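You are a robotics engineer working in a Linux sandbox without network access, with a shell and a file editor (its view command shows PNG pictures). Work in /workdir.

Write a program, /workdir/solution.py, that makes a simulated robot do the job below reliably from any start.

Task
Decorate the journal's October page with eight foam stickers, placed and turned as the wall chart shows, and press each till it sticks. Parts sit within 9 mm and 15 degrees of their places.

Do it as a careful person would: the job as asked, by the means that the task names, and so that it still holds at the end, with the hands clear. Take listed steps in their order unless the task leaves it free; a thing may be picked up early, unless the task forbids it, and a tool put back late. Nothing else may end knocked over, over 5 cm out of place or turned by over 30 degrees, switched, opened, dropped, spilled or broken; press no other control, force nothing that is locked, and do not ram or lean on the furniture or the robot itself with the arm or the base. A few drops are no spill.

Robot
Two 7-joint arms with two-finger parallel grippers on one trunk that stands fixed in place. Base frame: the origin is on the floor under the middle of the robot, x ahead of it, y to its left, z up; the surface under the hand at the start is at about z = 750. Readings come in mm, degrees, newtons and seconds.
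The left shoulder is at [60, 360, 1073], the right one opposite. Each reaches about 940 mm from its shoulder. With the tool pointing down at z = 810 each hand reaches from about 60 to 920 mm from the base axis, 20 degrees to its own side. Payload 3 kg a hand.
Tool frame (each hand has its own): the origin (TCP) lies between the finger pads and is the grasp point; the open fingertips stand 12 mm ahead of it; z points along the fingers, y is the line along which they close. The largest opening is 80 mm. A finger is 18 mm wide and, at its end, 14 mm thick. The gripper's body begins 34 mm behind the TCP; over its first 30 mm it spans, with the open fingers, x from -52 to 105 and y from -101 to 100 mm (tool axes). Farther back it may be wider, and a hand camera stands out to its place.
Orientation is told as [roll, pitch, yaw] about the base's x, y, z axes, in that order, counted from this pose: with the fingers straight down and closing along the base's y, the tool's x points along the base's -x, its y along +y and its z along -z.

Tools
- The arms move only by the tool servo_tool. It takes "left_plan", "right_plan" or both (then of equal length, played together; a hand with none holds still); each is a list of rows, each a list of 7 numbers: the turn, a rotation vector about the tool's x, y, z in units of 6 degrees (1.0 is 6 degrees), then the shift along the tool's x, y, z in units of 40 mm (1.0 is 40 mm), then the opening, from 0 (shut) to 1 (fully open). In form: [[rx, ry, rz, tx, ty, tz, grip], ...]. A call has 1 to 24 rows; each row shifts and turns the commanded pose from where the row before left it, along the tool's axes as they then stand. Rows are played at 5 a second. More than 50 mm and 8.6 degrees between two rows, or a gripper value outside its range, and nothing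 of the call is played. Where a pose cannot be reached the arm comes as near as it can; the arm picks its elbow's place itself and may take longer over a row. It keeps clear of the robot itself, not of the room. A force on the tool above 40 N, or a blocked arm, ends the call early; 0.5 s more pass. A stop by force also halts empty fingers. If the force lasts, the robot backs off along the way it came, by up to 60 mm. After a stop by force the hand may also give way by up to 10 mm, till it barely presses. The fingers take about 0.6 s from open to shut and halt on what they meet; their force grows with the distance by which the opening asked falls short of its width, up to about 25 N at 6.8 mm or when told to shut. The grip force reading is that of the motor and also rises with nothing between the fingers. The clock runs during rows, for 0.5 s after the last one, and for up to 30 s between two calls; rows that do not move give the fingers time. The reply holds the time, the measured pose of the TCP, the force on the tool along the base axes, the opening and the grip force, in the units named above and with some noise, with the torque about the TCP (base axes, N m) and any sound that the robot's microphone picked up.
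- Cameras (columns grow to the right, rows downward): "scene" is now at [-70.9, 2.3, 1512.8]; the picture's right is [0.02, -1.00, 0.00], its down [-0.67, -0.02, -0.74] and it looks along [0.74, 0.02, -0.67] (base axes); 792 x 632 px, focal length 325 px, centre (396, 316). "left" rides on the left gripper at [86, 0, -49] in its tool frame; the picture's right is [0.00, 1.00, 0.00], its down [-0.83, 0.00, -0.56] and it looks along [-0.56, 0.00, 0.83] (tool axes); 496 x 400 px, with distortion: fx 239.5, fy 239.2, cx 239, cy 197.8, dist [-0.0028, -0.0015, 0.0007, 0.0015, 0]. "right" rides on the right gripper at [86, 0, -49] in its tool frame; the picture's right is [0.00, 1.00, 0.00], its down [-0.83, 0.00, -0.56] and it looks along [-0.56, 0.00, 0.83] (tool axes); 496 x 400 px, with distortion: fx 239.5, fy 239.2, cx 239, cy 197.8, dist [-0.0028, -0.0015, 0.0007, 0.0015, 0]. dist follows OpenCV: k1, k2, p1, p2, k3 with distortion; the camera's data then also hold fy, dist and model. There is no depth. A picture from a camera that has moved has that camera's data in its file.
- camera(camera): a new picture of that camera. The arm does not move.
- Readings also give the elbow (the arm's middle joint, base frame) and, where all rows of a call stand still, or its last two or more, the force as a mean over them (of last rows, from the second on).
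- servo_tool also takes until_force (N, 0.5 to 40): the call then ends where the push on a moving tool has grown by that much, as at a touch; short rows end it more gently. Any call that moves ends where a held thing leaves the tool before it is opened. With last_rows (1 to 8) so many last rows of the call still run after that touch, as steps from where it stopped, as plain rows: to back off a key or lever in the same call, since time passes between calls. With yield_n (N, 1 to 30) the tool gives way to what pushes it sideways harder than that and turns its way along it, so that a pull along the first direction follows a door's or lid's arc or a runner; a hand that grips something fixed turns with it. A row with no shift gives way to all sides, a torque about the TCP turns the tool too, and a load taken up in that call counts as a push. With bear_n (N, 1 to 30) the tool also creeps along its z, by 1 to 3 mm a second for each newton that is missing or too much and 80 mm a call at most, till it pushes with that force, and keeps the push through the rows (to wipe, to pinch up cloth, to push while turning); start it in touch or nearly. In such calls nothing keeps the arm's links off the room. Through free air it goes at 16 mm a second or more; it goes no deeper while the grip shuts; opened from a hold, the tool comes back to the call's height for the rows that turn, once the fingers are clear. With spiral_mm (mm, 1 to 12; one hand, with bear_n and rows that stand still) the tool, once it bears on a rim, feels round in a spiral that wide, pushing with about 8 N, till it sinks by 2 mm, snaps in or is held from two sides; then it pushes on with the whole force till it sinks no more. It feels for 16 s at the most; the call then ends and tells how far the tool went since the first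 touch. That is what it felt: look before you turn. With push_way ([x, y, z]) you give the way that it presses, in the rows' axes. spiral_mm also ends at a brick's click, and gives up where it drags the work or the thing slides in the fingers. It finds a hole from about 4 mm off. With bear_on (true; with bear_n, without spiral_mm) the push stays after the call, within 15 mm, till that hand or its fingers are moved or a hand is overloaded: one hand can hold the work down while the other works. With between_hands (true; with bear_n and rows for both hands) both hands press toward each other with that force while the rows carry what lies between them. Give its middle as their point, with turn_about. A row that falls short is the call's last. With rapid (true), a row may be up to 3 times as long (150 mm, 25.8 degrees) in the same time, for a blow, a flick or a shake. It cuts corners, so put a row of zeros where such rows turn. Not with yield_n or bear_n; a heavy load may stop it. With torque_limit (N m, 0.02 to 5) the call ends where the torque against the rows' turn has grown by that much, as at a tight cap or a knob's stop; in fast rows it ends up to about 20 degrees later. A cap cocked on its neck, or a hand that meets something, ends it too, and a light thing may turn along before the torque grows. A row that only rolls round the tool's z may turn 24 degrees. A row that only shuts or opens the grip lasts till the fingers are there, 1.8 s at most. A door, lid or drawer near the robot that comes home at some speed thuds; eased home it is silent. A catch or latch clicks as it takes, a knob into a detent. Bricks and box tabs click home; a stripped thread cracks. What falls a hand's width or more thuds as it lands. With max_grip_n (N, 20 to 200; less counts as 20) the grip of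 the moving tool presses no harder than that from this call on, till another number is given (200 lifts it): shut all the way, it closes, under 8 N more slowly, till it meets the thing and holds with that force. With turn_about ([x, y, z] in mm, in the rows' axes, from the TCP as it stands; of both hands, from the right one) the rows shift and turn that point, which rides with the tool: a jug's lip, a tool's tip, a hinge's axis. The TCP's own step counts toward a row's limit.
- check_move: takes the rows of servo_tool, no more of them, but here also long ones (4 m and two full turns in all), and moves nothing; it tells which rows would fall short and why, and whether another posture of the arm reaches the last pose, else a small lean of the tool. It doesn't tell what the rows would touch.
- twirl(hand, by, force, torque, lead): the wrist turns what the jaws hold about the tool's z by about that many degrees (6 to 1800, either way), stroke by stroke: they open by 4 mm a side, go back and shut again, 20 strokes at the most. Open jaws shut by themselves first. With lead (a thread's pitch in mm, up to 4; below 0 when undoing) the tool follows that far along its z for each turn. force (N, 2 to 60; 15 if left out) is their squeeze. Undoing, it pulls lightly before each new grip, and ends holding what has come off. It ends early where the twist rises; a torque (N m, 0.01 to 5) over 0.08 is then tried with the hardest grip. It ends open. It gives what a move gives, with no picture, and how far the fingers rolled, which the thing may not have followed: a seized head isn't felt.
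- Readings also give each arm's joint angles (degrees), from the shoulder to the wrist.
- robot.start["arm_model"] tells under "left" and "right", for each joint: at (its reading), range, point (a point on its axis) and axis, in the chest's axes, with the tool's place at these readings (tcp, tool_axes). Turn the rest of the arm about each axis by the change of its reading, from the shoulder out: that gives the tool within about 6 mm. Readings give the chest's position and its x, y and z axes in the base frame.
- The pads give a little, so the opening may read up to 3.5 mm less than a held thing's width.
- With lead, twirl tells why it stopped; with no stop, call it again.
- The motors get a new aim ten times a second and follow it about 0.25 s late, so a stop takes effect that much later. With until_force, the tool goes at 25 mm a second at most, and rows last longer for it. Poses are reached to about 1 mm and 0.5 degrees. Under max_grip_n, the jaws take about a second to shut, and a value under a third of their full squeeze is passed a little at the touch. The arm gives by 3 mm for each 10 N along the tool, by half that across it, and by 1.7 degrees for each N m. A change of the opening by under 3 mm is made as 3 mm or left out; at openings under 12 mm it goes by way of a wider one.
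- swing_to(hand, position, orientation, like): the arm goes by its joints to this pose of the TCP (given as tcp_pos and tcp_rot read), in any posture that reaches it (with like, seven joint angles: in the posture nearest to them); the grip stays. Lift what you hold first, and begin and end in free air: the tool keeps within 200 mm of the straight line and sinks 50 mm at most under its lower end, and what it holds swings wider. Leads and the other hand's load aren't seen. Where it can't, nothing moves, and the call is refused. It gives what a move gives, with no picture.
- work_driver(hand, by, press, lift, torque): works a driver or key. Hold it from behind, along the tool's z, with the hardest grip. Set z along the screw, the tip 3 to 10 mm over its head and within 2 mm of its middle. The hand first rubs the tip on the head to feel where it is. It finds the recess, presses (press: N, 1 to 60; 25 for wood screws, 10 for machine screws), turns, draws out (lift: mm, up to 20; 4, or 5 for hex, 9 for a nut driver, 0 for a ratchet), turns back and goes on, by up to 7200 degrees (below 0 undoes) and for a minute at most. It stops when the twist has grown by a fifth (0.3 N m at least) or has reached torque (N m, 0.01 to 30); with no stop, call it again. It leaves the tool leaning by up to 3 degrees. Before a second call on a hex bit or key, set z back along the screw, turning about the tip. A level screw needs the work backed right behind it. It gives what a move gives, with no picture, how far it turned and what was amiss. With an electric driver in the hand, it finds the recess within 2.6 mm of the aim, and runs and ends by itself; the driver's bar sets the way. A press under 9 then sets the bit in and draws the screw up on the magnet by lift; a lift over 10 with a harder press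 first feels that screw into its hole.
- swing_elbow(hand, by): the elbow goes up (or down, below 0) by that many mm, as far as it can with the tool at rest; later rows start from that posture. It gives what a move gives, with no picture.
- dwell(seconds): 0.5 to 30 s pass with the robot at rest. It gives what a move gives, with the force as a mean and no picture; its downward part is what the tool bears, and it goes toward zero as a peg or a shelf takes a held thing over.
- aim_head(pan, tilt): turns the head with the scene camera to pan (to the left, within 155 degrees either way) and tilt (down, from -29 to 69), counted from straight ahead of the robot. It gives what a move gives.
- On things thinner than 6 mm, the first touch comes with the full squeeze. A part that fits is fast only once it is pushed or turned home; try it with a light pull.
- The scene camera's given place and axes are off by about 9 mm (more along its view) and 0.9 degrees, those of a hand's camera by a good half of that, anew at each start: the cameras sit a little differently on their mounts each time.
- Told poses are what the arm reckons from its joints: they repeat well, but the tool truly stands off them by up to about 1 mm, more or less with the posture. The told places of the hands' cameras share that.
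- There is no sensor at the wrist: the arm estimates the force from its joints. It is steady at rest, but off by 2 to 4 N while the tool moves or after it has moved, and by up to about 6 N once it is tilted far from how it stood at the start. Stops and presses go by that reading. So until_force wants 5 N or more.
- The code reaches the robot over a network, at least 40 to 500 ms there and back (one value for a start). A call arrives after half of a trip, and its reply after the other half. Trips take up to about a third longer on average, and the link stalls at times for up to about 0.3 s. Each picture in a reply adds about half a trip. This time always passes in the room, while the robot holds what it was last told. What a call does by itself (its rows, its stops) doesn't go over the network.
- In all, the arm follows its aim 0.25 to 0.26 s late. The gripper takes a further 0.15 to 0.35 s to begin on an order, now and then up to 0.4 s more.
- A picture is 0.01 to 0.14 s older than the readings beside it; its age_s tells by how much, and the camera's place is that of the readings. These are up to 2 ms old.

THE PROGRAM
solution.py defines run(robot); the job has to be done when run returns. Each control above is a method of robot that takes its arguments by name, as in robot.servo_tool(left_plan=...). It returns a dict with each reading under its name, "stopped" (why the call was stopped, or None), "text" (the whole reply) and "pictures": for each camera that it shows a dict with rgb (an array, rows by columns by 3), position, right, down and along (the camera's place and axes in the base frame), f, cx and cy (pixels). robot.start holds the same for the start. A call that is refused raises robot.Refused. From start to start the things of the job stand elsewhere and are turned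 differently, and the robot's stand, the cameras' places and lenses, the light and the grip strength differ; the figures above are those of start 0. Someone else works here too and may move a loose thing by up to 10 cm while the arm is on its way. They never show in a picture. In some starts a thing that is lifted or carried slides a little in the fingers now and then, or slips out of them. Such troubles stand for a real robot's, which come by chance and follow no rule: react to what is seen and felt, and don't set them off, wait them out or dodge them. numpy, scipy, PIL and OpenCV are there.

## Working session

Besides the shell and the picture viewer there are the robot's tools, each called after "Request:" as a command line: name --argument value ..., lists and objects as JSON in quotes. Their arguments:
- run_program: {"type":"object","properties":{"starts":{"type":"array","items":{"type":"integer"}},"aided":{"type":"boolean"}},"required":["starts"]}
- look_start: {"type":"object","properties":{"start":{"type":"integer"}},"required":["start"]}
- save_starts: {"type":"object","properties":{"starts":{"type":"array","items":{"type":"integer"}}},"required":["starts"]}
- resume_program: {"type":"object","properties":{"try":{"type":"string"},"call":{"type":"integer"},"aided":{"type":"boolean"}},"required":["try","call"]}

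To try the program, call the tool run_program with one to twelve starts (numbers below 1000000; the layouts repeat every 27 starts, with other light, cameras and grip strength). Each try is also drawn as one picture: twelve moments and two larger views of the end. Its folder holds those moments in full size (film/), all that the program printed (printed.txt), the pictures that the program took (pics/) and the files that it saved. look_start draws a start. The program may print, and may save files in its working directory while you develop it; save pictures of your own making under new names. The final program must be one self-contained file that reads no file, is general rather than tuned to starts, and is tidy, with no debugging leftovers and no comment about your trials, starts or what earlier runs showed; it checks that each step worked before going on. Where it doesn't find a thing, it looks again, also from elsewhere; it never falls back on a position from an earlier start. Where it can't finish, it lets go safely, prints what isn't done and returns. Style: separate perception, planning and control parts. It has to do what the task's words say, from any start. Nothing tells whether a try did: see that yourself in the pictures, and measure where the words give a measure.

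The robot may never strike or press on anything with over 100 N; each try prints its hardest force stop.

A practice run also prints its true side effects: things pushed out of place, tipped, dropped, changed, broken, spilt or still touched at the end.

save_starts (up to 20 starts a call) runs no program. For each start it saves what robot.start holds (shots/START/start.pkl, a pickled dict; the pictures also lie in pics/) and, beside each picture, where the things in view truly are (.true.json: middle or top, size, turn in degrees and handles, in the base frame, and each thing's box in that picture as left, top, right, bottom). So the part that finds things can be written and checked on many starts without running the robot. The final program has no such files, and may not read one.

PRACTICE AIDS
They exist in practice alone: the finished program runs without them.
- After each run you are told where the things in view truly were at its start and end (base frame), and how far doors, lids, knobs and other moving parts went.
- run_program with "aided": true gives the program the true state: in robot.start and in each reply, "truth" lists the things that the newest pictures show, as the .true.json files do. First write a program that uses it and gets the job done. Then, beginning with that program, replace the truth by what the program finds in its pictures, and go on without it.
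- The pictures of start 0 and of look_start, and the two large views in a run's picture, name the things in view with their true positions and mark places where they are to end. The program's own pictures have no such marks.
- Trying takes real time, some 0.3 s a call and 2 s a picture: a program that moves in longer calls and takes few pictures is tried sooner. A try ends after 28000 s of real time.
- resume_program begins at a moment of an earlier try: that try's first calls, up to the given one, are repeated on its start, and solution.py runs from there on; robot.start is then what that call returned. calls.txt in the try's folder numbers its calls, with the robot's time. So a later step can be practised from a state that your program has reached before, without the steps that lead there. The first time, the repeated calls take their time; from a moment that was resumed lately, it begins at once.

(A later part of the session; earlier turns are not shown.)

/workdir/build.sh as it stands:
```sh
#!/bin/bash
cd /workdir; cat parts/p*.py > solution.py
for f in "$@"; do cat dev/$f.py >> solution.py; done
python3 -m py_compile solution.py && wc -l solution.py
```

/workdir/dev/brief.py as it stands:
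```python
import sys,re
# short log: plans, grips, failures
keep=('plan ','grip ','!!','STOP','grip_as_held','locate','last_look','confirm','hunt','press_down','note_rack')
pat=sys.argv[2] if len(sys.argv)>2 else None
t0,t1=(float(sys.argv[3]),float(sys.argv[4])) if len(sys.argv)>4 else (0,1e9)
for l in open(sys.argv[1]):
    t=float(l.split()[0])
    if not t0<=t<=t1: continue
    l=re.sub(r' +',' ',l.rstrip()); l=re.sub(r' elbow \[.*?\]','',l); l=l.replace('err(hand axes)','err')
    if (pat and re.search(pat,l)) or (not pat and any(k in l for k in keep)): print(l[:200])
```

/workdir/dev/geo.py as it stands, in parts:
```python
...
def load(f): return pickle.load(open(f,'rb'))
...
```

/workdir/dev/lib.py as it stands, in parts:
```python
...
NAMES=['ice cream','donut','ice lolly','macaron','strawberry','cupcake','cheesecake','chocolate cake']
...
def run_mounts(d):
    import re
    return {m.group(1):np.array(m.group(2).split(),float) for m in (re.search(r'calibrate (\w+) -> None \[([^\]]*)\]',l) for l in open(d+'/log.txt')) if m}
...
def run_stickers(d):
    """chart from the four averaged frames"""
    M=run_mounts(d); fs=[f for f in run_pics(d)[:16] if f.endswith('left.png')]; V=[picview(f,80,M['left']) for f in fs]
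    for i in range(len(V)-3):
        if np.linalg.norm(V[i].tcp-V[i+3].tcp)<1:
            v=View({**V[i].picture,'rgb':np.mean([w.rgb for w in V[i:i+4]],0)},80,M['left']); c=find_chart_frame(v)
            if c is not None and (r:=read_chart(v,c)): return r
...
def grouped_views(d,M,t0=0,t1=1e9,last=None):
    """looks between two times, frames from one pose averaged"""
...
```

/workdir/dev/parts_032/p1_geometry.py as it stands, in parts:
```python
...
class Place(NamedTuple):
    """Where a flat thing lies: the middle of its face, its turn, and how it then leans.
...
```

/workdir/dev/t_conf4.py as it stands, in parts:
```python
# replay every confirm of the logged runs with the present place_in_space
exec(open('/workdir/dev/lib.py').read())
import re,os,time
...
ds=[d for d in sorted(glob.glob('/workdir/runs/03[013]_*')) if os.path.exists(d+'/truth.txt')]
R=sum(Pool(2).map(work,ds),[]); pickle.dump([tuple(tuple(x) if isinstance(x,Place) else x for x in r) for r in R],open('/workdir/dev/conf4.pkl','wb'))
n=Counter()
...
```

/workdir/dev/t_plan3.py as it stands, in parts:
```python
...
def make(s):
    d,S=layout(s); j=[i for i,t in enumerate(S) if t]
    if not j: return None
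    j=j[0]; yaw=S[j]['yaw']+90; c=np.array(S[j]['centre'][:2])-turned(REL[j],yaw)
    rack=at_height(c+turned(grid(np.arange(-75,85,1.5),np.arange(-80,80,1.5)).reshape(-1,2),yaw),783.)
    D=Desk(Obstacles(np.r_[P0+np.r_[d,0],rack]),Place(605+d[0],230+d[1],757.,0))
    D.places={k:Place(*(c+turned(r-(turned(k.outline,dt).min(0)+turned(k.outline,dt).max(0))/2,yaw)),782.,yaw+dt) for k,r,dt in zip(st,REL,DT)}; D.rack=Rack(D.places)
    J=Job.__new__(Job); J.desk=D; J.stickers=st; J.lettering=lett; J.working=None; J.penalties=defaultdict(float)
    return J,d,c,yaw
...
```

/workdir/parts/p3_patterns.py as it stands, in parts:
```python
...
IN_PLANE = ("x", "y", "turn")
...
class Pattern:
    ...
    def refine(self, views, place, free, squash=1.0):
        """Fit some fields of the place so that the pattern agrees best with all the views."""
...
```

```bash
cd /workdir && cat > dev/t_conf5.py <<'E'
exec(open('/workdir/dev/lib.py').read())
import re,os,time
from multiprocessing import Pool
R=pickle.load(open('/workdir/dev/conf4.pkl','rb'))
def work(r):
    d,t,name,side,rough,old,res,true=r
    d=glob.glob('/workdir/runs/*'+d[-13:])[0]; M=run_mounts(d); st,_=run_stickers(d)
    V=grouped_views(d,M,t-15,t+1.0,4)[-2:]; k=st[NAMES.index(name)]; p=(k.face if side=='tint' else k.back).pattern
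    s=p.refine(V,Place(*res),IN_PLANE)
    tilt=true[2] if true else -1
    real=true and np.linalg.norm(np.array(true[0][:2])-np.array(rough[:2]))<20 and (tilt>90)==(side=='relief')
    return d[-13:],t,name[:6],side,real,tilt,np.int32(res).tolist(),round(Place(*res).lean),round(s.score,3),round(p.sure_score,2)
S=[r for r in R if r[6] is not None and (Place(*r[6]).lean>0 or r[3]=='relief')]
print(len(R),len(S))
for x in Pool(2).map(work,S): print(*x)
E
timeout 560 python3 dev/t_conf5.py
```

```text
257 78
030_start2012 638.6 chocol tint True 23 [571, 254, 757, -1, 26, 0] 27 0.981 0.85
030_start2012 690.1 chocol tint True 18 [572, 250, 759, -9, 18, 0] 18 0.986 0.85
030_start2012 736.5 chocol tint True 16 [570, 247, 760, -12, 17, 0] 18 0.985 0.85
030_start2012 770.3 chocol tint True 15 [570, 247, 758, -12, 16, 0] 16 0.981 0.85
030_start2012 809.4 chocol tint True 15 [570, 247, 759, -12, 17, -1] 17 0.987 0.85
030_start2012 864.1 chocol tint True 15 [570, 245, 759, -12, 15, 0] 16 0.978 0.85
030_start2017 498.3 macaro relief True 180 [590, -111, 754, 27, 0, 0] 0 0.928 0.61
031_start2026 431.6 strawb tint True 0 [671, -122, 752, -27, 6, -6] 9 0.969 0.85
031_start2026 613.5 cheese relief True 180 [655, -138, 754, -120, 0, 0] 0 0.915 0.61
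031_start2026 692.3 cheese relief True 180 [414, 104, 754, 74, 0, 0] 0 0.949 0.61
031_start2026 749.4 cheese relief False 180 [472, 90, 754, -160, 0, 0] 0 0.949 0.61
031_start2026 808.1 cheese relief True 180 [524, 141, 754, 109, 0, 0] 0 0.949 0.61
031_start2026 967.5 cheese relief False 0 [510, 430, 754, -164, 0, 0] 0 0.611 0.61
031_start2026 1140.9 cupcak tint True 19 [491, 268, 758, -23, 1, -21] 21 0.945 0.85
031_start2026 1315.2 macaro tint True 42 [839, -59, 776, -2, -1, -43] 43 0.984 0.85
031_start2027 247.0 donut relief True 180 [726, -197, 764, 177, 0, 0] 0 0.749 0.61
031_start2027 293.8 donut relief True 180 [725, -195, 761, -155, 0, 0] 0 0.766 0.61
031_start2027 334.3 donut relief True 180 [725, -195, 761, -154, 0, 0] 0 0.768 0.61
031_start2027 824.2 strawb tint True 0 [518, 79, 766, 131, 0, 5] 5 0.985 0.85
031_start2027 868.2 strawb tint True 0 [522, 78, 765, 134, 1, -1] 2 0.983 0.85
031_start2027 1069.0 macaro tint True 34 [779, -235, 777, 7, 0, 34] 34 0.986 0.85
031_start2028 334.1 strawb relief True 180 [691, -91, 753, 178, 12, 4] 13 0.91 0.61
031_start2028 392.3 strawb relief True 180 [418, -28, 754, 177, 0, 0] 0 0.849 0.61
031_start2028 447.7 strawb relief True 180 [380, -55, 754, -76, 0, 0] 0 0.831 0.61
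031_start2028 496.8 strawb tint True 0 [401, -22, 752, 130, -6, 16] 18 0.934 0.85
031_start2028 752.8 cheese tint True 22 [493, 145, 758, -8, -1, -22] 23 0.939 0.85
031_start2028 858.3 cheese tint True 14 [487, 147, 758, 23, 4, -15] 16 0.868 0.85
031_start2028 863.4 cheese tint True 14 [487, 147, 759, 24, 5, -16] 17 0.882 0.85
031_start2028 904.9 cheese tint True 14 [487, 147, 758, 23, 3, -15] 16 0.873 0.85
031_start2028 910.0 cheese tint True 14 [487, 147, 757, 23, 3, -16] 17 0.882 0.85
031_start2029 125.7 ice lo relief False 0 [659, -207, 754, 98, 0, 0] 0 0.927 0.61
031_start2029 172.0 ice lo relief False 0 [659, -207, 754, 99, 0, 0] 0 0.915 0.61
031_start2029 214.4 ice lo relief False 0 [659, -207, 754, 98, 0, 0] 0 0.914 0.61
031_start2029 256.1 ice lo relief False 0 [659, -207, 754, 98, 0, 0] 0 0.928 0.61
031_start2029 297.1 ice lo relief False 0 [659, -207, 754, 98, 0, 0] 0 0.911 0.61
031_start2029 338.6 ice lo relief False 0 [659, -207, 754, 98, 0, 0] 0 0.918 0.61
031_start2029 525.3 macaro tint False 0 [517, 101, 758, -3, 22, 0] 23 0.991 0.85
031_start2029 688.8 donut tint False 0 [750, -212, 775, -3, 29, -64] 71 0.959 0.85
031_start2029 694.7 donut tint False 0 [750, -211, 773, -3, 29, -64] 71 0.949 0.85
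031_start2029 961.8 strawb relief False 0 [602, -42, 754, -18, 0, 0] 0 0.855 0.61
031_start2030 120.0 macaro tint True 0 [691, -119, 785, 0, 0, 0] 0 0.991 0.85
031_start2030 269.6 cheese relief True 180 [797, -142, 761, 80, 0, 0] 0 0.623 0.61
031_start2030 274.3 cheese relief True 180 [797, -142, 761, 80, 0, 0] 0 0.622 0.61
031_start2030 314.7 cheese relief True 180 [796, -142, 764, 84, 3, -30] 31 0.714 0.61
031_start2030 354.4 cheese relief True 180 [796, -143, 765, 83, 4, -26] 27 0.702 0.61
031_start2030 359.1 cheese relief True 180 [795, -140, 764, 75, -28, -11] 30 0.707 0.61
031_start2030 467.4 cheese relief True 180 [782, -166, 764, 74, 0, 0] 0 0.914 0.61
031_start2030 518.8 cheese relief True 180 [350, -113, 754, 123, 0, 0] 0 0.961 0.61
031_start2030 571.5 cheese relief True 180 [405, -130, 754, -16, 0, 0] 0 0.95 0.61
031_start2030 881.6 ice cr relief True 180 [638, -186, 754, -124, 0, 0] 0 0.904 0.61
031_start2030 929.6 ice cr relief True 180 [638, -183, 754, -125, 0, 0] 0 0.897 0.61
031_start2030 980.9 ice cr relief True 180 [442, -146, 754, 72, 0, 0] 0 0.914 0.61
031_start2030 1014.3 ice cr relief True 180 [442, -146, 754, 72, 0, 0] 0 0.91 0.61
031_start2030 1062.2 ice cr relief True 166 [459, -190, 760, -63, 7, 13] 15 0.907 0.61
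031_start2030 1153.1 ice cr relief False 166 [543, -195, 754, -19, 0, 0] 0 0.897 0.61
031_start2030 1201.5 ice cr relief True 180 [457, -121, 754, 86, 0, 0] 0 0.906 0.61
031_start2030 1236.4 ice cr relief True 180 [456, -121, 754, 86, 0, 0] 0 0.908 0.61
031_start2030 1407.8 strawb relief True 180 [769, -206, 761, -140, 0, 0] 0 0.707 0.61
031_start2030 1510.8 strawb tint True 0 [456, -127, 752, 120, 3, -7] 9 0.959 0.85
031_start2030 1547.3 strawb tint True 0 [456, -127, 753, 119, -6, 6] 9 0.958 0.85
031_start2030 1686.6 chocol relief False 0 [727, -221, 764, 149, 0, 0] 0 0.911 0.61
031_start2030 1784.1 chocol relief False 180 [413, -42, 754, 93, 0, 0] 0 0.95 0.61
031_start2031 197.2 ice cr tint True 11 [489, 242, 759, -8, 0, -11] 11 0.996 0.85
031_start2031 292.3 ice cr tint True 9 [483, 245, 758, -12, 0, -9] 9 0.996 0.85
031_start2031 523.0 macaro relief True 180 [823, -103, 764, -130, 0, 0] 0 0.927 0.61
031_start2031 585.7 macaro relief False 180 [533, 55, 755, -132, 3, 1] 4 0.962 0.61
031_start2031 628.0 macaro relief False 180 [533, 56, 754, -132, 0, 0] 0 0.919 0.61
031_start2031 1058.9 donut tint True 18 [492, 271, 760, 6, 0, -19] 19 0.985 0.85
031_start2032 289.5 cheese relief True 180 [503, 134, 761, -18, 0, 0] 0 0.783 0.61
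031_start2033 1008.2 donut relief False 0 [720, -6, 764, -131, 0, 0] 0 0.741 0.61
031_start2033 1073.0 donut relief True 180 [397, 128, 754, 65, 0, 0] 0 0.923 0.61
031_start2033 1386.8 macaro tint True 15 [493, 218, 761, -3, 3, -18] 19 0.941 0.85
033_start3010 1147.9 chocol tint True 52 [770, -145, 773, -7, 8, 49] 51 0.978 0.85
033_start3011 205.5 ice cr tint True 38 [879, 17, 766, -13, 5, 37] 38 0.996 0.85
033_start3011 766.1 strawb tint True 22 [530, 18, 757, -44, -29, 6] 30 0.962 0.85
033_start3011 797.8 strawb relief False 22 [529, 15, 758, -44, -11, 2] 12 0.639 0.61
033_start3011 1322.3 cheese tint True 66 [796, 5, 770, -30, 5, 66] 67 0.96 0.85
033_start3011 1434.2 strawb tint True 22 [531, 17, 759, -45, -26, 5] 27 0.959 0.85
```

```bash
cd /workdir && sed -i 's/J.penalties=defaultdict(float)/J.penalties=defaultdict(float); J.moves=Counter()/' dev/t_plan3.py && ./build.sh && time timeout 550 python3 dev/t_plan3.py 0 3 9 14 21 2>&1 | cut -c1-330; cat dev/debug.py | head -120
```

```text
2245 solution.py
 0 dy   0 rack 781,-86 | icc R66/-14/5@-11:4 L96/0/0:1 | dot L72/0/5:3 | icl R54/-8/5:1 L114/-25/0:6 | mar R0/25/2@-12:6 | stw L84/-14/5:1 | cua R114/0/5:-0 L108/0/0:2 | chs R132/0/0:4 | cho R72/0/5:1 
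 3 dy-100 rack 813,-170 | icc R60/-20/8@-7:6 L96/0/0:1 | dot R72/0/5:3 L114/0/0:1 | icl R54/-8/5:1 L114/-25/0:6 | mar R0/25/2@-12:6 | stw R84/0/5:-0 | cua R108/0/2:1 | chs R132/0/0:3 | cho R72/0/5:1 
 9 dy   0 rack 769,-78 | icc R60/-20/8@-7:5 L96/0/0:1 | dot L114/0/0:3 | icl R60/0/5:1 L114/-25/0:6 | mar R54/-20/8:15 R0/-8/0:0 | stw L84/-8/5:1 | cua R114/0/5:-0 L108/0/0:2 | chs R132/0/0:4 | cho R72/0/5:1 
14 dy 100 rack 783,13 | icc L12/40/2@9:18 L96/0/0:0 | dot L66/-8/5:4 | icl L54/0/5:0 L114/-25/0:6 | mar L0/20/2@-11:6 L0/-8/0:0 | stw L84/0/5:-0 | cua L108/0/2:1 | chs L132/-8/0:5 | cho R72/-14/5:3 
21 dy  50 rack 755,-12 | icc R60/-20/8@-7:5 L96/0/0:1 | dot L66/0/5:3 L114/0/0:0 | icl L54/0/5:0 L114/-25/0:7 | mar L102/-14/5:4 | stw L84/0/5:-0 | cua L108/0/2:1 | chs L132/0/0:4 | cho R72/0/5:2 


# ---- development logging ----
import json, pickle, time, traceback
_LOG = open('log.txt', 'w')
_S = {'t': 0.0, 'truth': {}, 'fresh': {}, 'n': 0, 'depth': 0, 'job': None, 'calls': 0}
_NAMES = ['ice cream', 'donut', 'ice lolly', 'macaron', 'strawberry', 'cupcake', 'cheesecake', 'chocolate cake']
np.set_printoptions(linewidth=200, suppress=True, precision=1)
def _log(*a):
    print('%6.1f c%-4d' % (_S['t'], _S['calls']), '  ' * _S['depth'], *a, file=_LOG, flush=True)
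def _name(k):
    j = _S['job']
    return _NAMES[j.stickers.index(k)] if j and k in j.stickers else '?'
def _fmt(v):
    if isinstance(v, Sticker): return _name(v)
    if isinstance(v, Place): return '(%.1f %.1f %.1f %.1f' % tuple(v[:4]) + (' lean %.0f %.0f)' % v[4:] if v.lean else ')')
    if isinstance(v, Arm): return v.hand
    if isinstance(v, np.record): return '<x%.1f y%.1f yaw%.0f t%.0f d%.1f o%.1f w%.1f c%.1f>' % tuple(v)
    if isinstance(v, np.recarray): return 'contacts'
    if isinstance(v, np.ndarray): return str(v) if v.size < 7 else 'arr'
    if isinstance(v, (float, np.floating)): return '%.2f' % v
    if isinstance(v, (tuple, list)): return '[' + ' '.join(map(_fmt, v[:8])) + ']'
    if isinstance(v, Pattern): return v.layer
    if isinstance(v, (View, Obstacles)): return type(v).__name__
    if isinstance(v, dict): return 'dict'
    return str(v)
def _trace(cls, name, enter=True, after=None):
    inner = getattr(cls, name)
    def outer(self, *a, **k):
        if enter: _log(name, *map(_fmt, a)); _S['depth'] += 1
        try:
            r = inner(self, *a, **k)
        except Exception as e:
            _log('!!', name, type(e).__name__, e); raise
        finally:
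            if enter: _S['depth'] -= 1
        if after: _log(' ' + name, *([] if enter else map(_fmt, a)), '->', _fmt(r), after(self, r, *a))
        return r
    setattr(cls, name, outer)
def _true(k, place):
    t = _S['fresh'].get('foam %s sticker' % _name(k))
    if not t: return ''
    if k.up is k.back or t['tilt'] > 90: return 'TRUE back %s yaw %s tilt %s' % (t['centre'], t['yaw'], t['tilt'])
    p = _tplace(k, t); a = _S['job'].arms[_S['job'].working]
    return 'TRUE %s tilt %s err(hand axes) %s %.0f' % (_fmt(p), t['tilt'], turned(place.xy - p.xy, -a.pose[3]), wrapped(place.turn - p.turn))
_DT = [-10, 0, 20, 0, 0, -20, 0, 20]
def _tplace(k, t):
    dt = _DT[_S['job'].stickers.index(k)]; o = turned(k.face.outline, dt)
    return Place(*(t['centre'][:2] - turned((o.min(0) + o.max(0)) / 2, t['yaw'] + 90)), t['centre'][2] + 2, wrapped(t['yaw'] + 90 + dt))
def _armstate(a): return '%s pose %s F %s open %.1f asked %.1f sq %.1f elbow %s' % (a.hand, a.pose, a.force, a.opening, a.asked_opening, a.squeeze, np.int32(a.joints)) + ' z%.0f' % a.elbow[2]
for _n in ('prepare', 'bring_to_goal', 'fasten', 'inspect', 'transfer', 'pick', 'lay', 'press', 'let_go', 'withdraw', 'hunt', 'topple', 'feel_page'): _trace(Job, _n)
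_trace(Job, 'calibrate', False, lambda s, r, a: '%s bias %s' % (np.round(a.mount, 2), a.biases[-1]))
_trace(Job, 'locate', False, lambda s, r, k: 'off %s %s' % (_fmt(s.offset(k)), _true(k, r)))
_trace(Job, 'stickers_around', False, lambda s, r, p: len(r))
_trace(Job, 'confirm', False, lambda s, r, k, p: ''); _trace(Desk, 'note_litter', False, lambda s, r, *a: len(s.litter))
_trace(Job, 'last_look', False, lambda s, r, a, k, l: _true(k, r))
_trace(Job, 'grip_as_held', False, lambda s, r, a, k, g: _true(k, hand_place(a.pose)))
_trace(Job, 'note_rack', False, lambda s, r, *a: '%s rails %s' % (_fmt(s.desk.rack.place), s.desk.rack.rails))
_trace(Job, 'note_page', False, lambda s, r, *a: '%s %s %s' % (s.working, _fmt(s.desk.page), [(t['centre'], t['yaw']) for n, t in _S['fresh'].items() if n == 'bullet journal']))
for _n in ('grip', 'press_down', 'feel_down', 'swing_home', 'let_go_moving'): _trace(Arm, _n, False, lambda s, r, *a: _armstate(s))
_note, _look, _play, _init, _plan = Arm.note, Arm.look, Arm.play, Job.__init__, plan_transfer
def _n2(self, reply):
    _S['t'] = reply.get('t', _S['t']); _S['truth'].update({t['name']: t for t in reply.get('truth') or []}); _note(self, reply)
Arm.note = _n2
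def _p2(self, steps, **o):
    _S['calls'] += -(-len(steps) // 24)
    r = _play(self, steps, **o)
    if r and 'as was asked' not in r: _log('STOP', r[:70], _armstate(self))
    return r
Arm.play = _p2
def _l2(self, frames=1):
    _S['calls'] += frames
    robot = self.robot
    class Tap:
        def camera(_, **k):
            r = robot.camera(**k); _S['fresh'] = {t['name']: t for t in r.get('truth') or []}; return r
    self.robot = Tap()
    try: v = _look(self, frames)
    finally: self.robot = robot
    print(json.dumps([_S['calls'], self.hand, self.opening, {n: [t['centre'], t['yaw'], t['tilt']] for n, t in _S['fresh'].items() if n.startswith('foam')}]), file=_TRUTH, flush=True)
    print(self.hand, self.biases[-1].round(2).tolist(), self.pose.round(0).tolist(), file=_BIAS, flush=True)
    return v
_BIAS = open('bias.txt', 'w'); _TRUTH = open('truth.txt', 'w')
Arm.look = _l2
_rise = Arm.raise_elbow
def _r2(self):
    z = self.elbow[2]; _S['calls'] += int(z < SHOULDER[self.hand][2] + 100)
    try: _rise(self)
    finally: _log('raise_elbow %.0f' % z, _armstate(self))
Arm.raise_elbow = _r2
def _i2(self, robot):
    _init(self, robot); _S['job'] = self
Job.__init__ = _i2
def plan_transfer(*a):
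    r = _plan(*a); _log('plan', _fmt(r)); return r
real	0m31.167s
user	0m30.247s
sys	0m1.082s
```

```bash
cd /workdir && ./build.sh debug e19
```

```text
2369 solution.py
```

Request:
run_program --starts '[3011,3000,2014,2017]' --aided true

```text
start 3011: the program ran to its end; ended at 1629 s after 717 calls; force stops 0; side effects: none; picture: runs/034_start3011/film.png
truly, at the start (base frame, mm): foam ice cream sticker middle [851.0, 14.0, 780.0], turned -89.0 degrees; foam donut sticker middle [721.0, 67.0, 780.0], turned -89.0 degrees; foam ice lolly sticker middle [781.0, 68.0, 780.0], turned -89.0 degrees; foam macaron sticker middle [849.0, 69.0, 780.0], turned -89.0 degrees; foam cupcake sticker middle [724.0, -45.0, 780.0], turned -89.0 degrees; foam cheesecake sticker middle [783.0, 12.0, 780.0], turned -89.0 degrees; foam chocolate cake sticker middle [784.0, -44.0, 780.0], turned -89.0 degrees; foam strawberry sticker middle [723.0, 11.0, 780.0], turned -89.0 degrees; magenta gel pen cap middle [658.0, 203.0, 885.0], turned 67.0 degrees; pink highlighter cap middle [675.0, 235.0, 866.0], turned 77.0 degrees; grey fineliner cap middle [704.0, 247.0, 879.0], turned 170.0 degrees; black fineliner cap middle [669.0, 179.0, 879.0], turned 64.0 degrees; blue fineliner cap middle [693.0, 168.0, 879.0], turned 82.0 degrees; mint highlighter cap middle [728.0, 225.0, 866.0], turned 119.0 degrees; lilac highlighter cap middle [724.0, 185.0, 866.0], turned 78.0 degrees; magenta gel pen middle [668.0, 204.0, 827.0], turned 67.0 degrees
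truly, at the end (base frame, mm): foam ice cream sticker middle [851.0, 13.0, 780.0], turned -89.0 degrees; foam donut sticker middle [686.0, 323.0, 759.0], turned -86.0 degrees; foam ice lolly sticker middle [679.0, 279.0, 759.0], turned -116.0 degrees; foam macaron sticker middle [849.0, 69.0, 780.0], turned -89.0 degrees; foam cupcake sticker middle [528.0, 375.0, 759.0], turned -70.0 degrees; foam cheesecake sticker middle [524.0, 329.0, 759.0], turned -89.0 degrees; foam chocolate cake sticker middle [530.0, 288.0, 759.0], turned -107.0 degrees; foam strawberry sticker middle [575.0, 381.0, 759.0], turned -90.0 degrees; macaron sticker middle [563.0, 579.0, 761.0], turned -91.0 degrees; ice cream sticker middle [617.0, 586.0, 758.0], turned -94.0 degrees; sticker book cover middle [570.0, 595.0, 757.0], turned to -0.0 degrees (shut 0.0, open 175.0); tracker page fold middle [606.0, 522.0, 758.0], turned to 0.9 degrees (shut 0.0, open 60.0); clear sticker sheet middle [618.0, 610.0, 758.0], turned -94.0 degrees; sticker book middle [570.0, 595.0, 753.0], turned -94.0 degrees; sticker pack middle [633.0, 609.0, 757.0], turned -94.0 degrees; cupcake sticker middle [558.0, 648.0, 762.0], turned -94.0 degrees
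truly, parts that move: thermal printer power switch slides from 0 (shut) to 10 (open) mm: 0 at the start, 0 to 0 on the way, 0 at the end; thermal printer design dial turns from -45 (shut) to 45 (open) degrees: -0 at the start, -0 to -0 on the way, -0 at the end; print key slides from 0 (shut) to 2 (open) mm: -0 at the start, -0 to -0 on the way, -0 at the end; sticker book cover turns from 0 (shut) to 175 (open) degrees: -0 at the start, -0 to -0 on the way, -0 at the end; tracker page fold turns from 0 (shut) to 60 (open) degrees: 0.9 at the start, 0 to 0.9 on the way, 0.9 at the end; thermal printer lid turns from 0 (shut) to 105 (open) degrees: -0 at the start, -0 to -0 on the way, -0 at the end; tracker page fold turns from 0 (shut) to 60 (open) degrees: 0.9 at the start, 0.9 to 0.9 on the way, 0.9 at the end; tracker page fold turns from 0 (shut) to 60 (open) degrees: 0.8 at the start, 0.8 to 1.8 on the way, 1.8 at the end

start 3000: the program ran to its end; ended at 1319 s after 701 calls; force stops 0; side effects: none; picture: runs/034_start3000/film.png
truly, at the start (base frame, mm): foam ice cream sticker middle [881.0, -170.0, 780.0], turned -90.0 degrees; foam donut sticker middle [752.0, -114.0, 780.0], turned -90.0 degrees; foam ice lolly sticker middle [812.0, -114.0, 780.0], turned -90.0 degrees; foam macaron sticker middle [880.0, -114.0, 780.0], turned -90.0 degrees; foam cupcake sticker middle [753.0, -226.0, 780.0], turned -90.0 degrees; foam cheesecake sticker middle [813.0, -170.0, 780.0], turned -90.0 degrees; foam chocolate cake sticker middle [813.0, -226.0, 780.0], turned -90.0 degrees; foam strawberry sticker middle [753.0, -170.0, 780.0], turned -90.0 degrees; magenta gel pen cap middle [658.0, 3.0, 885.0], turned 67.0 degrees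; pink highlighter cap middle [675.0, 35.0, 866.0], turned 77.0 degrees; grey fineliner cap middle [704.0, 47.0, 879.0], turned 170.0 degrees; striped planet sticker middle [521.0, 229.0, 766.0], turned -90.0 degrees; slim teal star sticker middle [540.0, 243.0, 766.0], turned -90.0 degrees; black fineliner cap middle [669.0, -21.0, 879.0], turned 64.0 degrees; october page middle [605.0, 129.0, 757.0], turned to -0.0 degrees (shut 0.0, open 178.0); coral sunburst sticker middle [519.0, 255.0, 766.0], turned -90.0 degrees
truly, at the end (base frame, mm): foam ice cream sticker middle [676.0, 171.0, 759.0], turned -79.0 degrees; foam donut sticker middle [687.0, 125.0, 759.0], turned -88.0 degrees; foam ice lolly sticker middle [812.0, -114.0, 780.0], turned -90.0 degrees; foam macaron sticker middle [767.0, -149.0, 772.0], turned -163.0 degrees; foam cupcake sticker middle [753.0, -227.0, 780.0], turned -90.0 degrees; foam cheesecake sticker middle [524.0, 130.0, 759.0], turned -89.0 degrees; foam chocolate cake sticker middle [531.0, 83.0, 759.0], turned -110.0 degrees; foam strawberry sticker middle [574.0, 180.0, 759.0], turned -89.0 degrees; star sticker sheet middle [600.0, 590.0, 750.0], turned -97.0 degrees; washi tape roll middle [535.0, 518.0, 757.0], turned -20.0 degrees; thermal printer power switch middle [625.0, -399.0, 805.0], slid to 0.0 (shut 0.0, open 10.0); cupcake sticker middle [558.0, 448.0, 762.0], turned -94.0 degrees; donut sticker middle [606.0, 441.0, 759.0], turned -94.0 degrees; print key middle [627.0, -380.0, 802.0], slid to -0.0 (shut 0.0, open 2.0); washi tape roll middle [715.0, 585.0, 757.0], turned -90.0 degrees; chocolate cake sticker middle [646.0, 440.0, 757.0], turned -94.0 degrees
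truly, parts that move: october page turns from 0 (shut) to 178 (open) degrees: -0 at the start, -0 to -0 on the way, -0 at the end; thermal printer design dial turns from -45 (shut) to 45 (open) degrees: -0 at the start, -0 to -0 on the way, -0 at the end; thermal printer power switch slides from 0 (shut) to 10 (open) mm: 0 at the start, 0 to 0 on the way, 0 at the end; print key slides from 0 (shut) to 2 (open) mm: -0 at the start, -0 to -0 on the way, -0 at the end; thermal printer lid turns from 0 (shut) to 105 (open) degrees: -0 at the start, -0 to -0 on the way, -0 at the end; tracker page fold turns from 0 (shut) to 60 (open) degrees: -0.6 at the start, -0.7 to -0.6 on the way, -0.7 at the end; tracker page fold turns from 0 (shut) to 60 (open) degrees: 0 at the start, 0 to 0.1 on the way, 0.1 at the end; tracker page fold turns from 0 (shut) to 60 (open) degrees: 0 at the start, 0 to 0.1 on the way, 0.1 at the end

start 2014: the program ran to its end; ended at 1247 s after 602 calls; force stops 0; side effects: none; picture: runs/034_start2014/film.png
truly, at the start (base frame, mm): foam ice cream sticker middle [821.0, -43.0, 780.0], turned -93.0 degrees; foam donut sticker middle [696.0, 19.0, 780.0], turned -93.0 degrees; foam ice lolly sticker middle [756.0, 16.0, 780.0], turned -93.0 degrees; foam macaron sticker middle [824.0, 13.0, 780.0], turned -93.0 degrees; foam cupcake sticker middle [690.0, -93.0, 780.0], turned -93.0 degrees; foam cheesecake sticker middle [753.0, -40.0, 780.0], turned -93.0 degrees; foam chocolate cake sticker middle [750.0, -96.0, 780.0], turned -93.0 degrees; foam strawberry sticker middle [693.0, -37.0, 780.0], turned -93.0 degrees; magenta gel pen cap middle [658.0, 153.0, 885.0], turned 67.0 degrees; pink highlighter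 cap middle [675.0, 185.0, 866.0], turned 77.0 degrees; black fineliner cap middle [669.0, 129.0, 879.0], turned 64.0 degrees; grey fineliner cap middle [704.0, 197.0, 879.0], turned 170.0 degrees; blue fineliner cap middle [693.0, 118.0, 879.0], turned 82.0 degrees; mint highlighter cap middle [728.0, 175.0, 866.0], turned 119.0 degrees; thermal printer power switch middle [625.0, -249.0, 805.0], slid to 0.0 (shut 0.0, open 10.0); thermal printer design dial middle [629.0, -202.0, 807.0], turned to -0.0 degrees (shut -45.0, open 45.0)
truly, at the end (base frame, mm): foam ice cream sticker middle [677.0, 319.0, 759.0], turned -80.0 degrees; foam donut sticker middle [741.0, -18.0, 773.0], turned -70.0 degrees; foam ice lolly sticker middle [488.0, 148.0, 761.0], turned -46.0 degrees; foam macaron sticker middle [612.0, 232.0, 759.0], turned -90.0 degrees; foam cupcake sticker middle [528.0, 325.0, 759.0], turned -69.0 degrees; foam cheesecake sticker middle [809.0, -62.0, 771.0], turned -80.0 degrees; foam chocolate cake sticker middle [527.0, 235.0, 759.0], turned -111.0 degrees; foam strawberry sticker middle [693.0, -37.0, 780.0], turned -93.0 degrees; cheesecake sticker middle [557.0, 568.0, 762.0], turned -94.0 degrees; cupcake sticker middle [558.0, 598.0, 762.0], turned -94.0 degrees; donut sticker middle [606.0, 591.0, 759.0], turned -94.0 degrees; macaron sticker middle [563.0, 529.0, 761.0], turned -91.0 degrees; sticker book cover middle [570.0, 545.0, 757.0], turned to -0.0 degrees (shut 0.0, open 175.0); ice cream sticker middle [617.0, 536.0, 758.0], turned -94.0 degrees; sticker pack middle [633.0, 559.0, 757.0], turned -94.0 degrees; sticker book middle [570.0, 545.0, 753.0], turned -94.0 degrees
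truly, parts that move: thermal printer power switch slides from 0 (shut) to 10 (open) mm: 0 at the start, 0 to 0 on the way, 0 at the end; thermal printer design dial turns from -45 (shut) to 45 (open) degrees: -0 at the start, -0 to -0 on the way, -0 at the end; print key slides from 0 (shut) to 2 (open) mm: -0 at the start, -0 to -0 on the way, -0 at the end; sticker sheet fold turns from 0 (shut) to 70 (open) degrees: 0 at the start, 0 to 0 on the way, 0 at the end; sticker pack end flap turns from 0 (shut) to 178 (open) degrees: -0 at the start, -0 to -0 on the way, -0 at the end; thermal printer lid turns from 0 (shut) to 105 (open) degrees: -0 at the start, -0 to -0 on the way, -0 at the end; sticker sheet fold turns from 0 (shut) to 70 (open) degrees: 0 at the start, 0 to 0 on the way, 0 at the end; sticker sheet fold turns from 0 (shut) to 70 (open) degrees: -0 at the start, -0 to -0 on the way, -0 at the end

start 2017: the program ran to its end; ended at 1331 s after 651 calls; force stops 1, the hardest at 40 N; side effects: none; picture: runs/034_start2017/film.png
truly, at the start (base frame, mm): foam ice cream sticker middle [835.0, -146.0, 780.0], turned -105.0 degrees; foam donut sticker middle [725.0, -59.0, 780.0], turned -105.0 degrees; foam ice lolly sticker middle [783.0, -74.0, 780.0], turned -105.0 degrees; foam macaron sticker middle [849.0, -92.0, 780.0], turned -105.0 degrees; foam cupcake sticker middle [696.0, -167.0, 780.0], turned -105.0 degrees; foam cheesecake sticker middle [769.0, -128.0, 780.0], turned -105.0 degrees; foam chocolate cake sticker middle [754.0, -182.0, 780.0], turned -105.0 degrees; foam strawberry sticker middle [711.0, -113.0, 780.0], turned -105.0 degrees; grey fineliner cap middle [704.0, 97.0, 879.0], turned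 170.0 degrees; pink highlighter cap middle [675.0, 85.0, 866.0], turned 77.0 degrees; magenta gel pen cap middle [658.0, 53.0, 885.0], turned 67.0 degrees; mint highlighter cap middle [728.0, 75.0, 866.0], turned 119.0 degrees; black fineliner cap middle [669.0, 29.0, 879.0], turned 64.0 degrees; blue fineliner cap middle [693.0, 18.0, 879.0], turned 82.0 degrees; lilac highlighter cap middle [724.0, 35.0, 866.0], turned 78.0 degrees; grey fineliner middle [703.0, 88.0, 824.0], turned 170.0 degrees
truly, at the end (base frame, mm): 
truly, parts that move: sticker pack end flap turns from 0 (shut) to 178 (open) degrees: -0 at the start, -0 to -0 on the way, -0 at the end; sticker sheet fold turns from 0 (shut) to 70 (open) degrees: 0 at the start, 0 to 0 on the way, 0 at the end; sticker sheet fold turns from 0 (shut) to 70 (open) degrees: -0 at the start, -0 to -0 on the way, -0 at the end; thermal printer power switch slides from 0 (shut) to 10 (open) mm: 0 at the start, 0 to 0 on the way, 0 at the end; print key slides from 0 (shut) to 2 (open) mm: -0 at the start, -0 to -0 on the way, -0 at the end; thermal printer lid turns from 0 (shut) to 105 (open) degrees: -0 at the start, -0 to -0 on the way, -0 at the end; thermal printer design dial turns from -45 (shut) to 45 (open) degrees: -0 at the start, -0 to -0 on the way, -0 at the end; october page turns from 0 (shut) to 178 (open) degrees: -0 at the start, -0 to -0 on the way, -0 at the end
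```

```bash
cd /workdir; for d in runs/034_*; do echo $d; cat $d/fin.txt; done; grep -h "STOP" runs/034_start2017/log.txt | grep -v "left the tool" | cut -c1-220
```

```text
runs/034_start2014
macaro t74 near ([-57, -51], 759, 0) OK moves 2
ice lo t186 edge ([-79, -73], 757, 161) FAIL it wasn't found moves 2
donut t393 rack ([-12, 12], 774, 49) FAIL it couldn't be brought to its place moves 6
cupcak t688 near ([22, -312], 752, 0) OK moves 2
chocol t785 rack ([-41, -32], 770, 120) OK moves 3
ice cr t963 rack ([39, -23], 772, 24) OK moves 5
runs/034_start2017
ice lo t67 rack ([-64, -9], 784, 0) OK moves 2
donut t184 edge None FAIL it couldn't be brought to its place moves 7
cheese t560 rack None OK moves 3
chocol t705 rack None OK moves 5
ice cr t968 rack None OK moves 4
macaro t1159 near None OK moves 3
runs/034_start3000
macaro t66 rack ([-35, 7], 772, 40) FAIL it wasn't found moves 4
chocol t388 rack ([36, -40], 762, 180) OK moves 5
cheese t646 rack ([-139, -18], 752, 180) OK moves 3
donut t808 edge ([-107, -9], 758, 23) OK moves 3
ice cr t950 rack ([37, -10], 762, 0) OK moves 5
strawb t1211 near ([19, -324], 752, 0) OK moves 2
runs/034_start3011
chocol t80 rack None OK moves 4
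strawb t330 rack ([-102, -24], 752, 180) OK moves 4
cheese t586 rack ([27, -25], 762, 180) OK moves 4
cupcak t869 rack ([-22, -18], 762, 180) OK moves 3
ice lo t1053 edge ([-99, 25], 759, 0) OK moves 3
donut t1232 edge ([-108, -63], 757, 20) OK moves 7
 671.7 c349         STOP stopped in row 1 (right hand): the force on the tool passed its limit  right pose [ 795.4 -137.5  771.7  161.8    7.6] F [-1.8  0.7  3.3] open 40.0 asked 16.7 sq 3.6 elbow [   1   63   23   69  -
```

```bash
cd /workdir && python3 dev/brief.py runs/034_start2014/log.txt "confirm|locate|plan|!!|grip |feel_down|hunt" 186 690 | cut -c1-230
```

```text
 190.4 c99 locate ice lolly -> (754.8 13.6 782.0 17.4) off [229.77 17.22] TRUE (755.3 14.1 782.0 17.0) tilt 0 err [ 0.7 -0.1] 0
 190.4 c99 plan [8.95 [[0.23 left <x0.4 y-2.0 yaw240 t0 d5.0 o35.5 w32.5 c-0.2>] (549.2 251.0 761.0 0.2)]]
 202.3 c104 feel_down [ 755.8 11. 785.6 -103. 0. ] 11.00 -> False left pose [ 755.5 11.1 785.5 -102.9 0.2] F [ 0.1 -0.3 2.1] open 44.9 asked 44.5 sq 0.1 z1095
 206.7 c106 grip 32.53 6.00 -> True left pose [ 755.6 11.2 785.6 -102.9 0.2] F [ 0. -0.3 2.2] open 28.1 asked 26.5 sq 3.7 z1095
 217.1 c110 !! transfer Failure dropped on purpose
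 226.7 c115 hunt ice lolly
 236.3 c124 confirm relief (526.9 201.9 754.0 -175.4) -> [(526.8 202.3 760.6 -173.0 lean 19 -1) [View View]]
 236.3 c124 locate ice lolly -> (526.8 202.3 758.9 -173.0 lean 19 -1) off [152.96 173.23] TRUE back [526.0, 205.0, 757.0] yaw -61.0 tilt 161
 236.3 c124 plan [8.05 [[8.05 left <x-0.7 y3.0 yaw90 t0 d0.0 o34.0 w32.1 c5.0>] None]]
 253.9 c129 feel_down [527.5 191.4 762. -83. 0. ] 28.00 4.50 -> True left pose [527.2 192. 762.9 -83.3 -0.1] F [0.8 1.2 1.1] open 43.0 asked 43.0 sq 0.1 z1268
 261.6 c133 grip 32.10 4.50 -> True left pose [527.1 191.8 763.3 -83.3 -0.1] F [0.9 0.9 1. ] open 25.2 asked 24.4 sq 2.5 z1268
 283.7 c143 hunt ice lolly
 297.6 c150 confirm relief (372.7 178.7 754.0 77.4 lean 13 -4) -> [None []]
 316.2 c160 confirm relief (736.8 17.8 803.3 -112.6 lean -2 48) -> [None [View View]]
 319.6 c163 confirm relief (730.0 -16.7 764.0 -154.0 lean -5 -19) -> [None []]
 335.9 c173 !! hunt Impasse it wasn't found
 335.9 c173 !! locate Impasse it wasn't found
 350.9 c179 hunt ice lolly
 369.9 c188 confirm relief (847.3 -91.4 707.6 167.8 lean 6 41) -> [None []]
 373.1 c191 confirm relief (732.8 -10.7 755.7 -98.5 lean 9 33) -> [None []]
 389.2 c201 !! hunt Impasse it wasn't found
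 389.2 c201 !! locate Impasse it wasn't found
 405.1 c206 locate donut -> (695.0 18.7 782.0 -2.3) off [254.15 2.47] TRUE (695.4 19.4 782.0 -3.0) tilt 0 err [ 0.7 -0.2] 1
 405.1 c206 plan [4.90 [[4.90 left <x-1.2 y1.0 yaw312 t0 d0.0 o29.5 w29.5 c1.2>] None]]
 419.5 c211 feel_down [693.8 19.3 791.4 -50.3 0. ] 11.00 -> False left pose [694.4 19.6 792. -50.2 -0.2] F [-1.1 -0.7 1.7] open 38.9 asked 38.5 sq 0.1 z1140
 424.7 c213 grip 29.54 4.50 -> True left pose [694.3 18.9 791.8 -50.2 0.2] F [-0.4 -0.6 1.9] open 23.5 asked 21.8 sq 4.9 z1139
 431.8 c217 !! transfer Failure dropped on purpose
 441.1 c222 hunt donut
 452.8 c228 confirm tint (732.5 -17.2 782.0 4.7) -> [None []]
 458.1 c234 confirm tint (737.7 -24.1 764.0 6.2) -> [(734.2 -19.6 775.1 7.1 lean -31 -39) [View View]]
 458.1 c234 locate donut -> (734.2 -19.6 776.1 7.1 lean -31 -39) off [296.26 6.94] TRUE (735.4 -19.6 776.0 -5.0) tilt 49 err [ 0.7 -1. ] 12
 458.1 c234 plan [58.18 [[56.32 left <x0.1 y0.2 yaw330 t0 d0.0 o35.0 w30.1 c1.0>] (541.2 258.9 761.0 0.2)]]
 458.1 c234 !! transfer Impasse no grip on it is within reach and clear of other things
 463.2 c237 locate donut -> (734.5 -19.7 776.1 8.8 lean -31 -39) off [296.37 8.57] TRUE (735.4 -19.6 776.0 -5.0) tilt 49 err [ 0.6 -0.7] 14
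 463.2 c237 plan [56.77 [[54.91 left <x0.1 y0.2 yaw330 t0 d0.0 o35.1 w30.1 c1.0>] (541.2 258.9 761.0 0.2)]]
 481.4 c244 feel_down [728.3 -14.4 780.1 -21.2 0. ] 28.00 4.50 -> True left pose [728.7 -14.5 790.1 -21.2 -0.3] F [1. 0.5 1.3] open 44.5 asked 44.1 sq 0.1 z1104
 481.4 c244 !! pick Failure a finger came down on something
 481.4 c244 !! transfer Failure a finger came down on something
 490.4 c249 hunt donut
 505.9 c258 confirm tint (734.6 -20.1 772.6 3.5 lean -34 -34) -> [(733.9 -20.4 774.5 4.7 lean -34 -35) [View View]]
 505.9 c258 locate donut -> (733.9 -20.4 776.1 4.7 lean -34 -35) off [297.00 4.48] TRUE (735.5 -19.6 776.0 -8.0) tilt 49 err [-1.3 1.2] 13
 505.9 c258 plan [70.20 [[67.94 left <x0.1 y0.2 yaw330 t0 d0.0 o35.0 w30.1 c3.4>] (541.2 258.9 761.0 0.2)]]
 526.5 c266 feel_down [728.3 -14.6 780.1 -25.3 0. ] 28.00 4.50 -> True left pose [728. -14.7 794.4 -25. 0. ] F [ 0.5 -0.9 2.3] open 43.7 asked 44.0 sq 0.0 z1109
 526.5 c266 !! pick Failure a finger came down on something
 526.5 c266 !! transfer Failure a finger came down on something
 535.3 c271 hunt donut
 547.9 c277 confirm tint (738.3 -22.0 764.0 10.6) -> [None []]
 553.1 c283 confirm tint (734.7 -20.0 772.6 4.1 lean -34 -34) -> [(733.5 -20.3 776.4 4.9 lean -35 -35) [View View]]
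 553.1 c283 locate donut -> (733.5 -20.3 776.2 4.9 lean -35 -35) off [296.83 4.69] TRUE (735.5 -19.6 776.0 -8.0) tilt 49 err [-1.5 1.5] 13
 553.1 c283 plan [75.90 [[73.24 left <x0.1 y0.2 yaw330 t0 d0.0 o35.0 w30.1 c5.8>] (541.2 258.9 761.0 0.2)]]
 572.1 c290 feel_down [727.9 -14.5 780.2 -25.1 0. ] 28.00 4.50 -> True left pose [728. -14.8 794.4 -25.2 0.2] F [-0.4 -1.3 1.6] open 43.7 asked 44.0 sq 0.1 z1112
 572.1 c290 !! pick Failure a finger came down on something
 572.1 c290 !! transfer Failure a finger came down on something
 580.8 c295 hunt donut
 593.4 c301 confirm tint (738.4 -22.1 764.0 10.4) -> [None []]
 598.6 c307 confirm tint (734.8 -20.0 772.6 4.2 lean -34 -34) -> [(733.8 -20.3 775.2 4.5 lean -34 -35) [View View]]
 598.6 c307 locate donut -> (733.8 -20.3 776.1 4.5 lean -34 -35) off [296.86 4.26] TRUE (735.5 -19.6 776.0 -8.0) tilt 49 err [-1.3 1.2] 12
 598.6 c307 plan [76.01 [[76.01 left <x-2.2 y2.0 yaw318 t-8 d0.0 o34.6 w29.7 c1.8>] None]]
 618.2 c314 feel_down [725.7 -12.9 781.3 -37.5 -8. ] 28.00 4.50 -> True left pose [726.2 -12.8 795.5 -37.5 -8.1] F [1.5 1.7 2.2] open 43.5 asked 43.6 sq 0.1 z1131
 618.2 c314 !! pick Failure a finger came down on something
 618.2 c314 !! transfer Failure a finger came down on something
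 629.8 c319 hunt donut
 642.4 c328 confirm tint (733.9 -20.4 770.7 4.8 lean -34 -35) -> [(734.5 -19.4 776.3 5.0 lean -35 -36) [View View]]
 642.4 c328 locate donut -> (734.5 -19.4 776.3 5.0 lean -35 -36) off [296.15 4.77] TRUE (735.5 -19.6 776.0 -8.0) tilt 49 err [ 0.5 -0.9] 13
 642.4 c328 plan [75.01 [[75.01 left <x-2.2 y2.0 yaw318 t-8 d0.0 o34.7 w29.7 c4.2>] None]]
 661.4 c335 feel_down [726.3 -12.1 781.4 -37. -8. ] 28.00 4.50 -> True left pose [726.3 -12.3 795.8 -36.7 -7.9] F [-1.6 -1. 2. ] open 43.5 asked 43.7 sq 0.1 z1137
 661.4 c335 !! pick Failure a finger came down on something
 661.4 c335 !! transfer Failure a finger came down on something
 672.8 c340 hunt donut
 685.3 c349 confirm tint (733.7 -20.5 770.7 5.0 lean -34 -35) -> [(734.4 -19.3 776.5 4.7 lean -34 -36) [View View]]
 685.3 c349 locate donut -> (734.4 -19.3 776.3 4.7 lean -34 -36) off [296.01 4.55] TRUE (735.5 -19.6 776.0 -8.0) tilt 49 err [ 0.4 -1. ] 13
 689.9 c352 locate cupcake -> (689.6 -92.1 782.0 -23.1) off [448.45 23.26] TRUE (689.3 -91.6 782.0 -23.0) tilt 0 err [0.2 0.5] -0
 689.9 c352 plan [-0.96 [[-0.96 left <x0.7 y0.2 yaw288 t0 d5.0 o34.0 w31.0 c-1.0>] None]]
```

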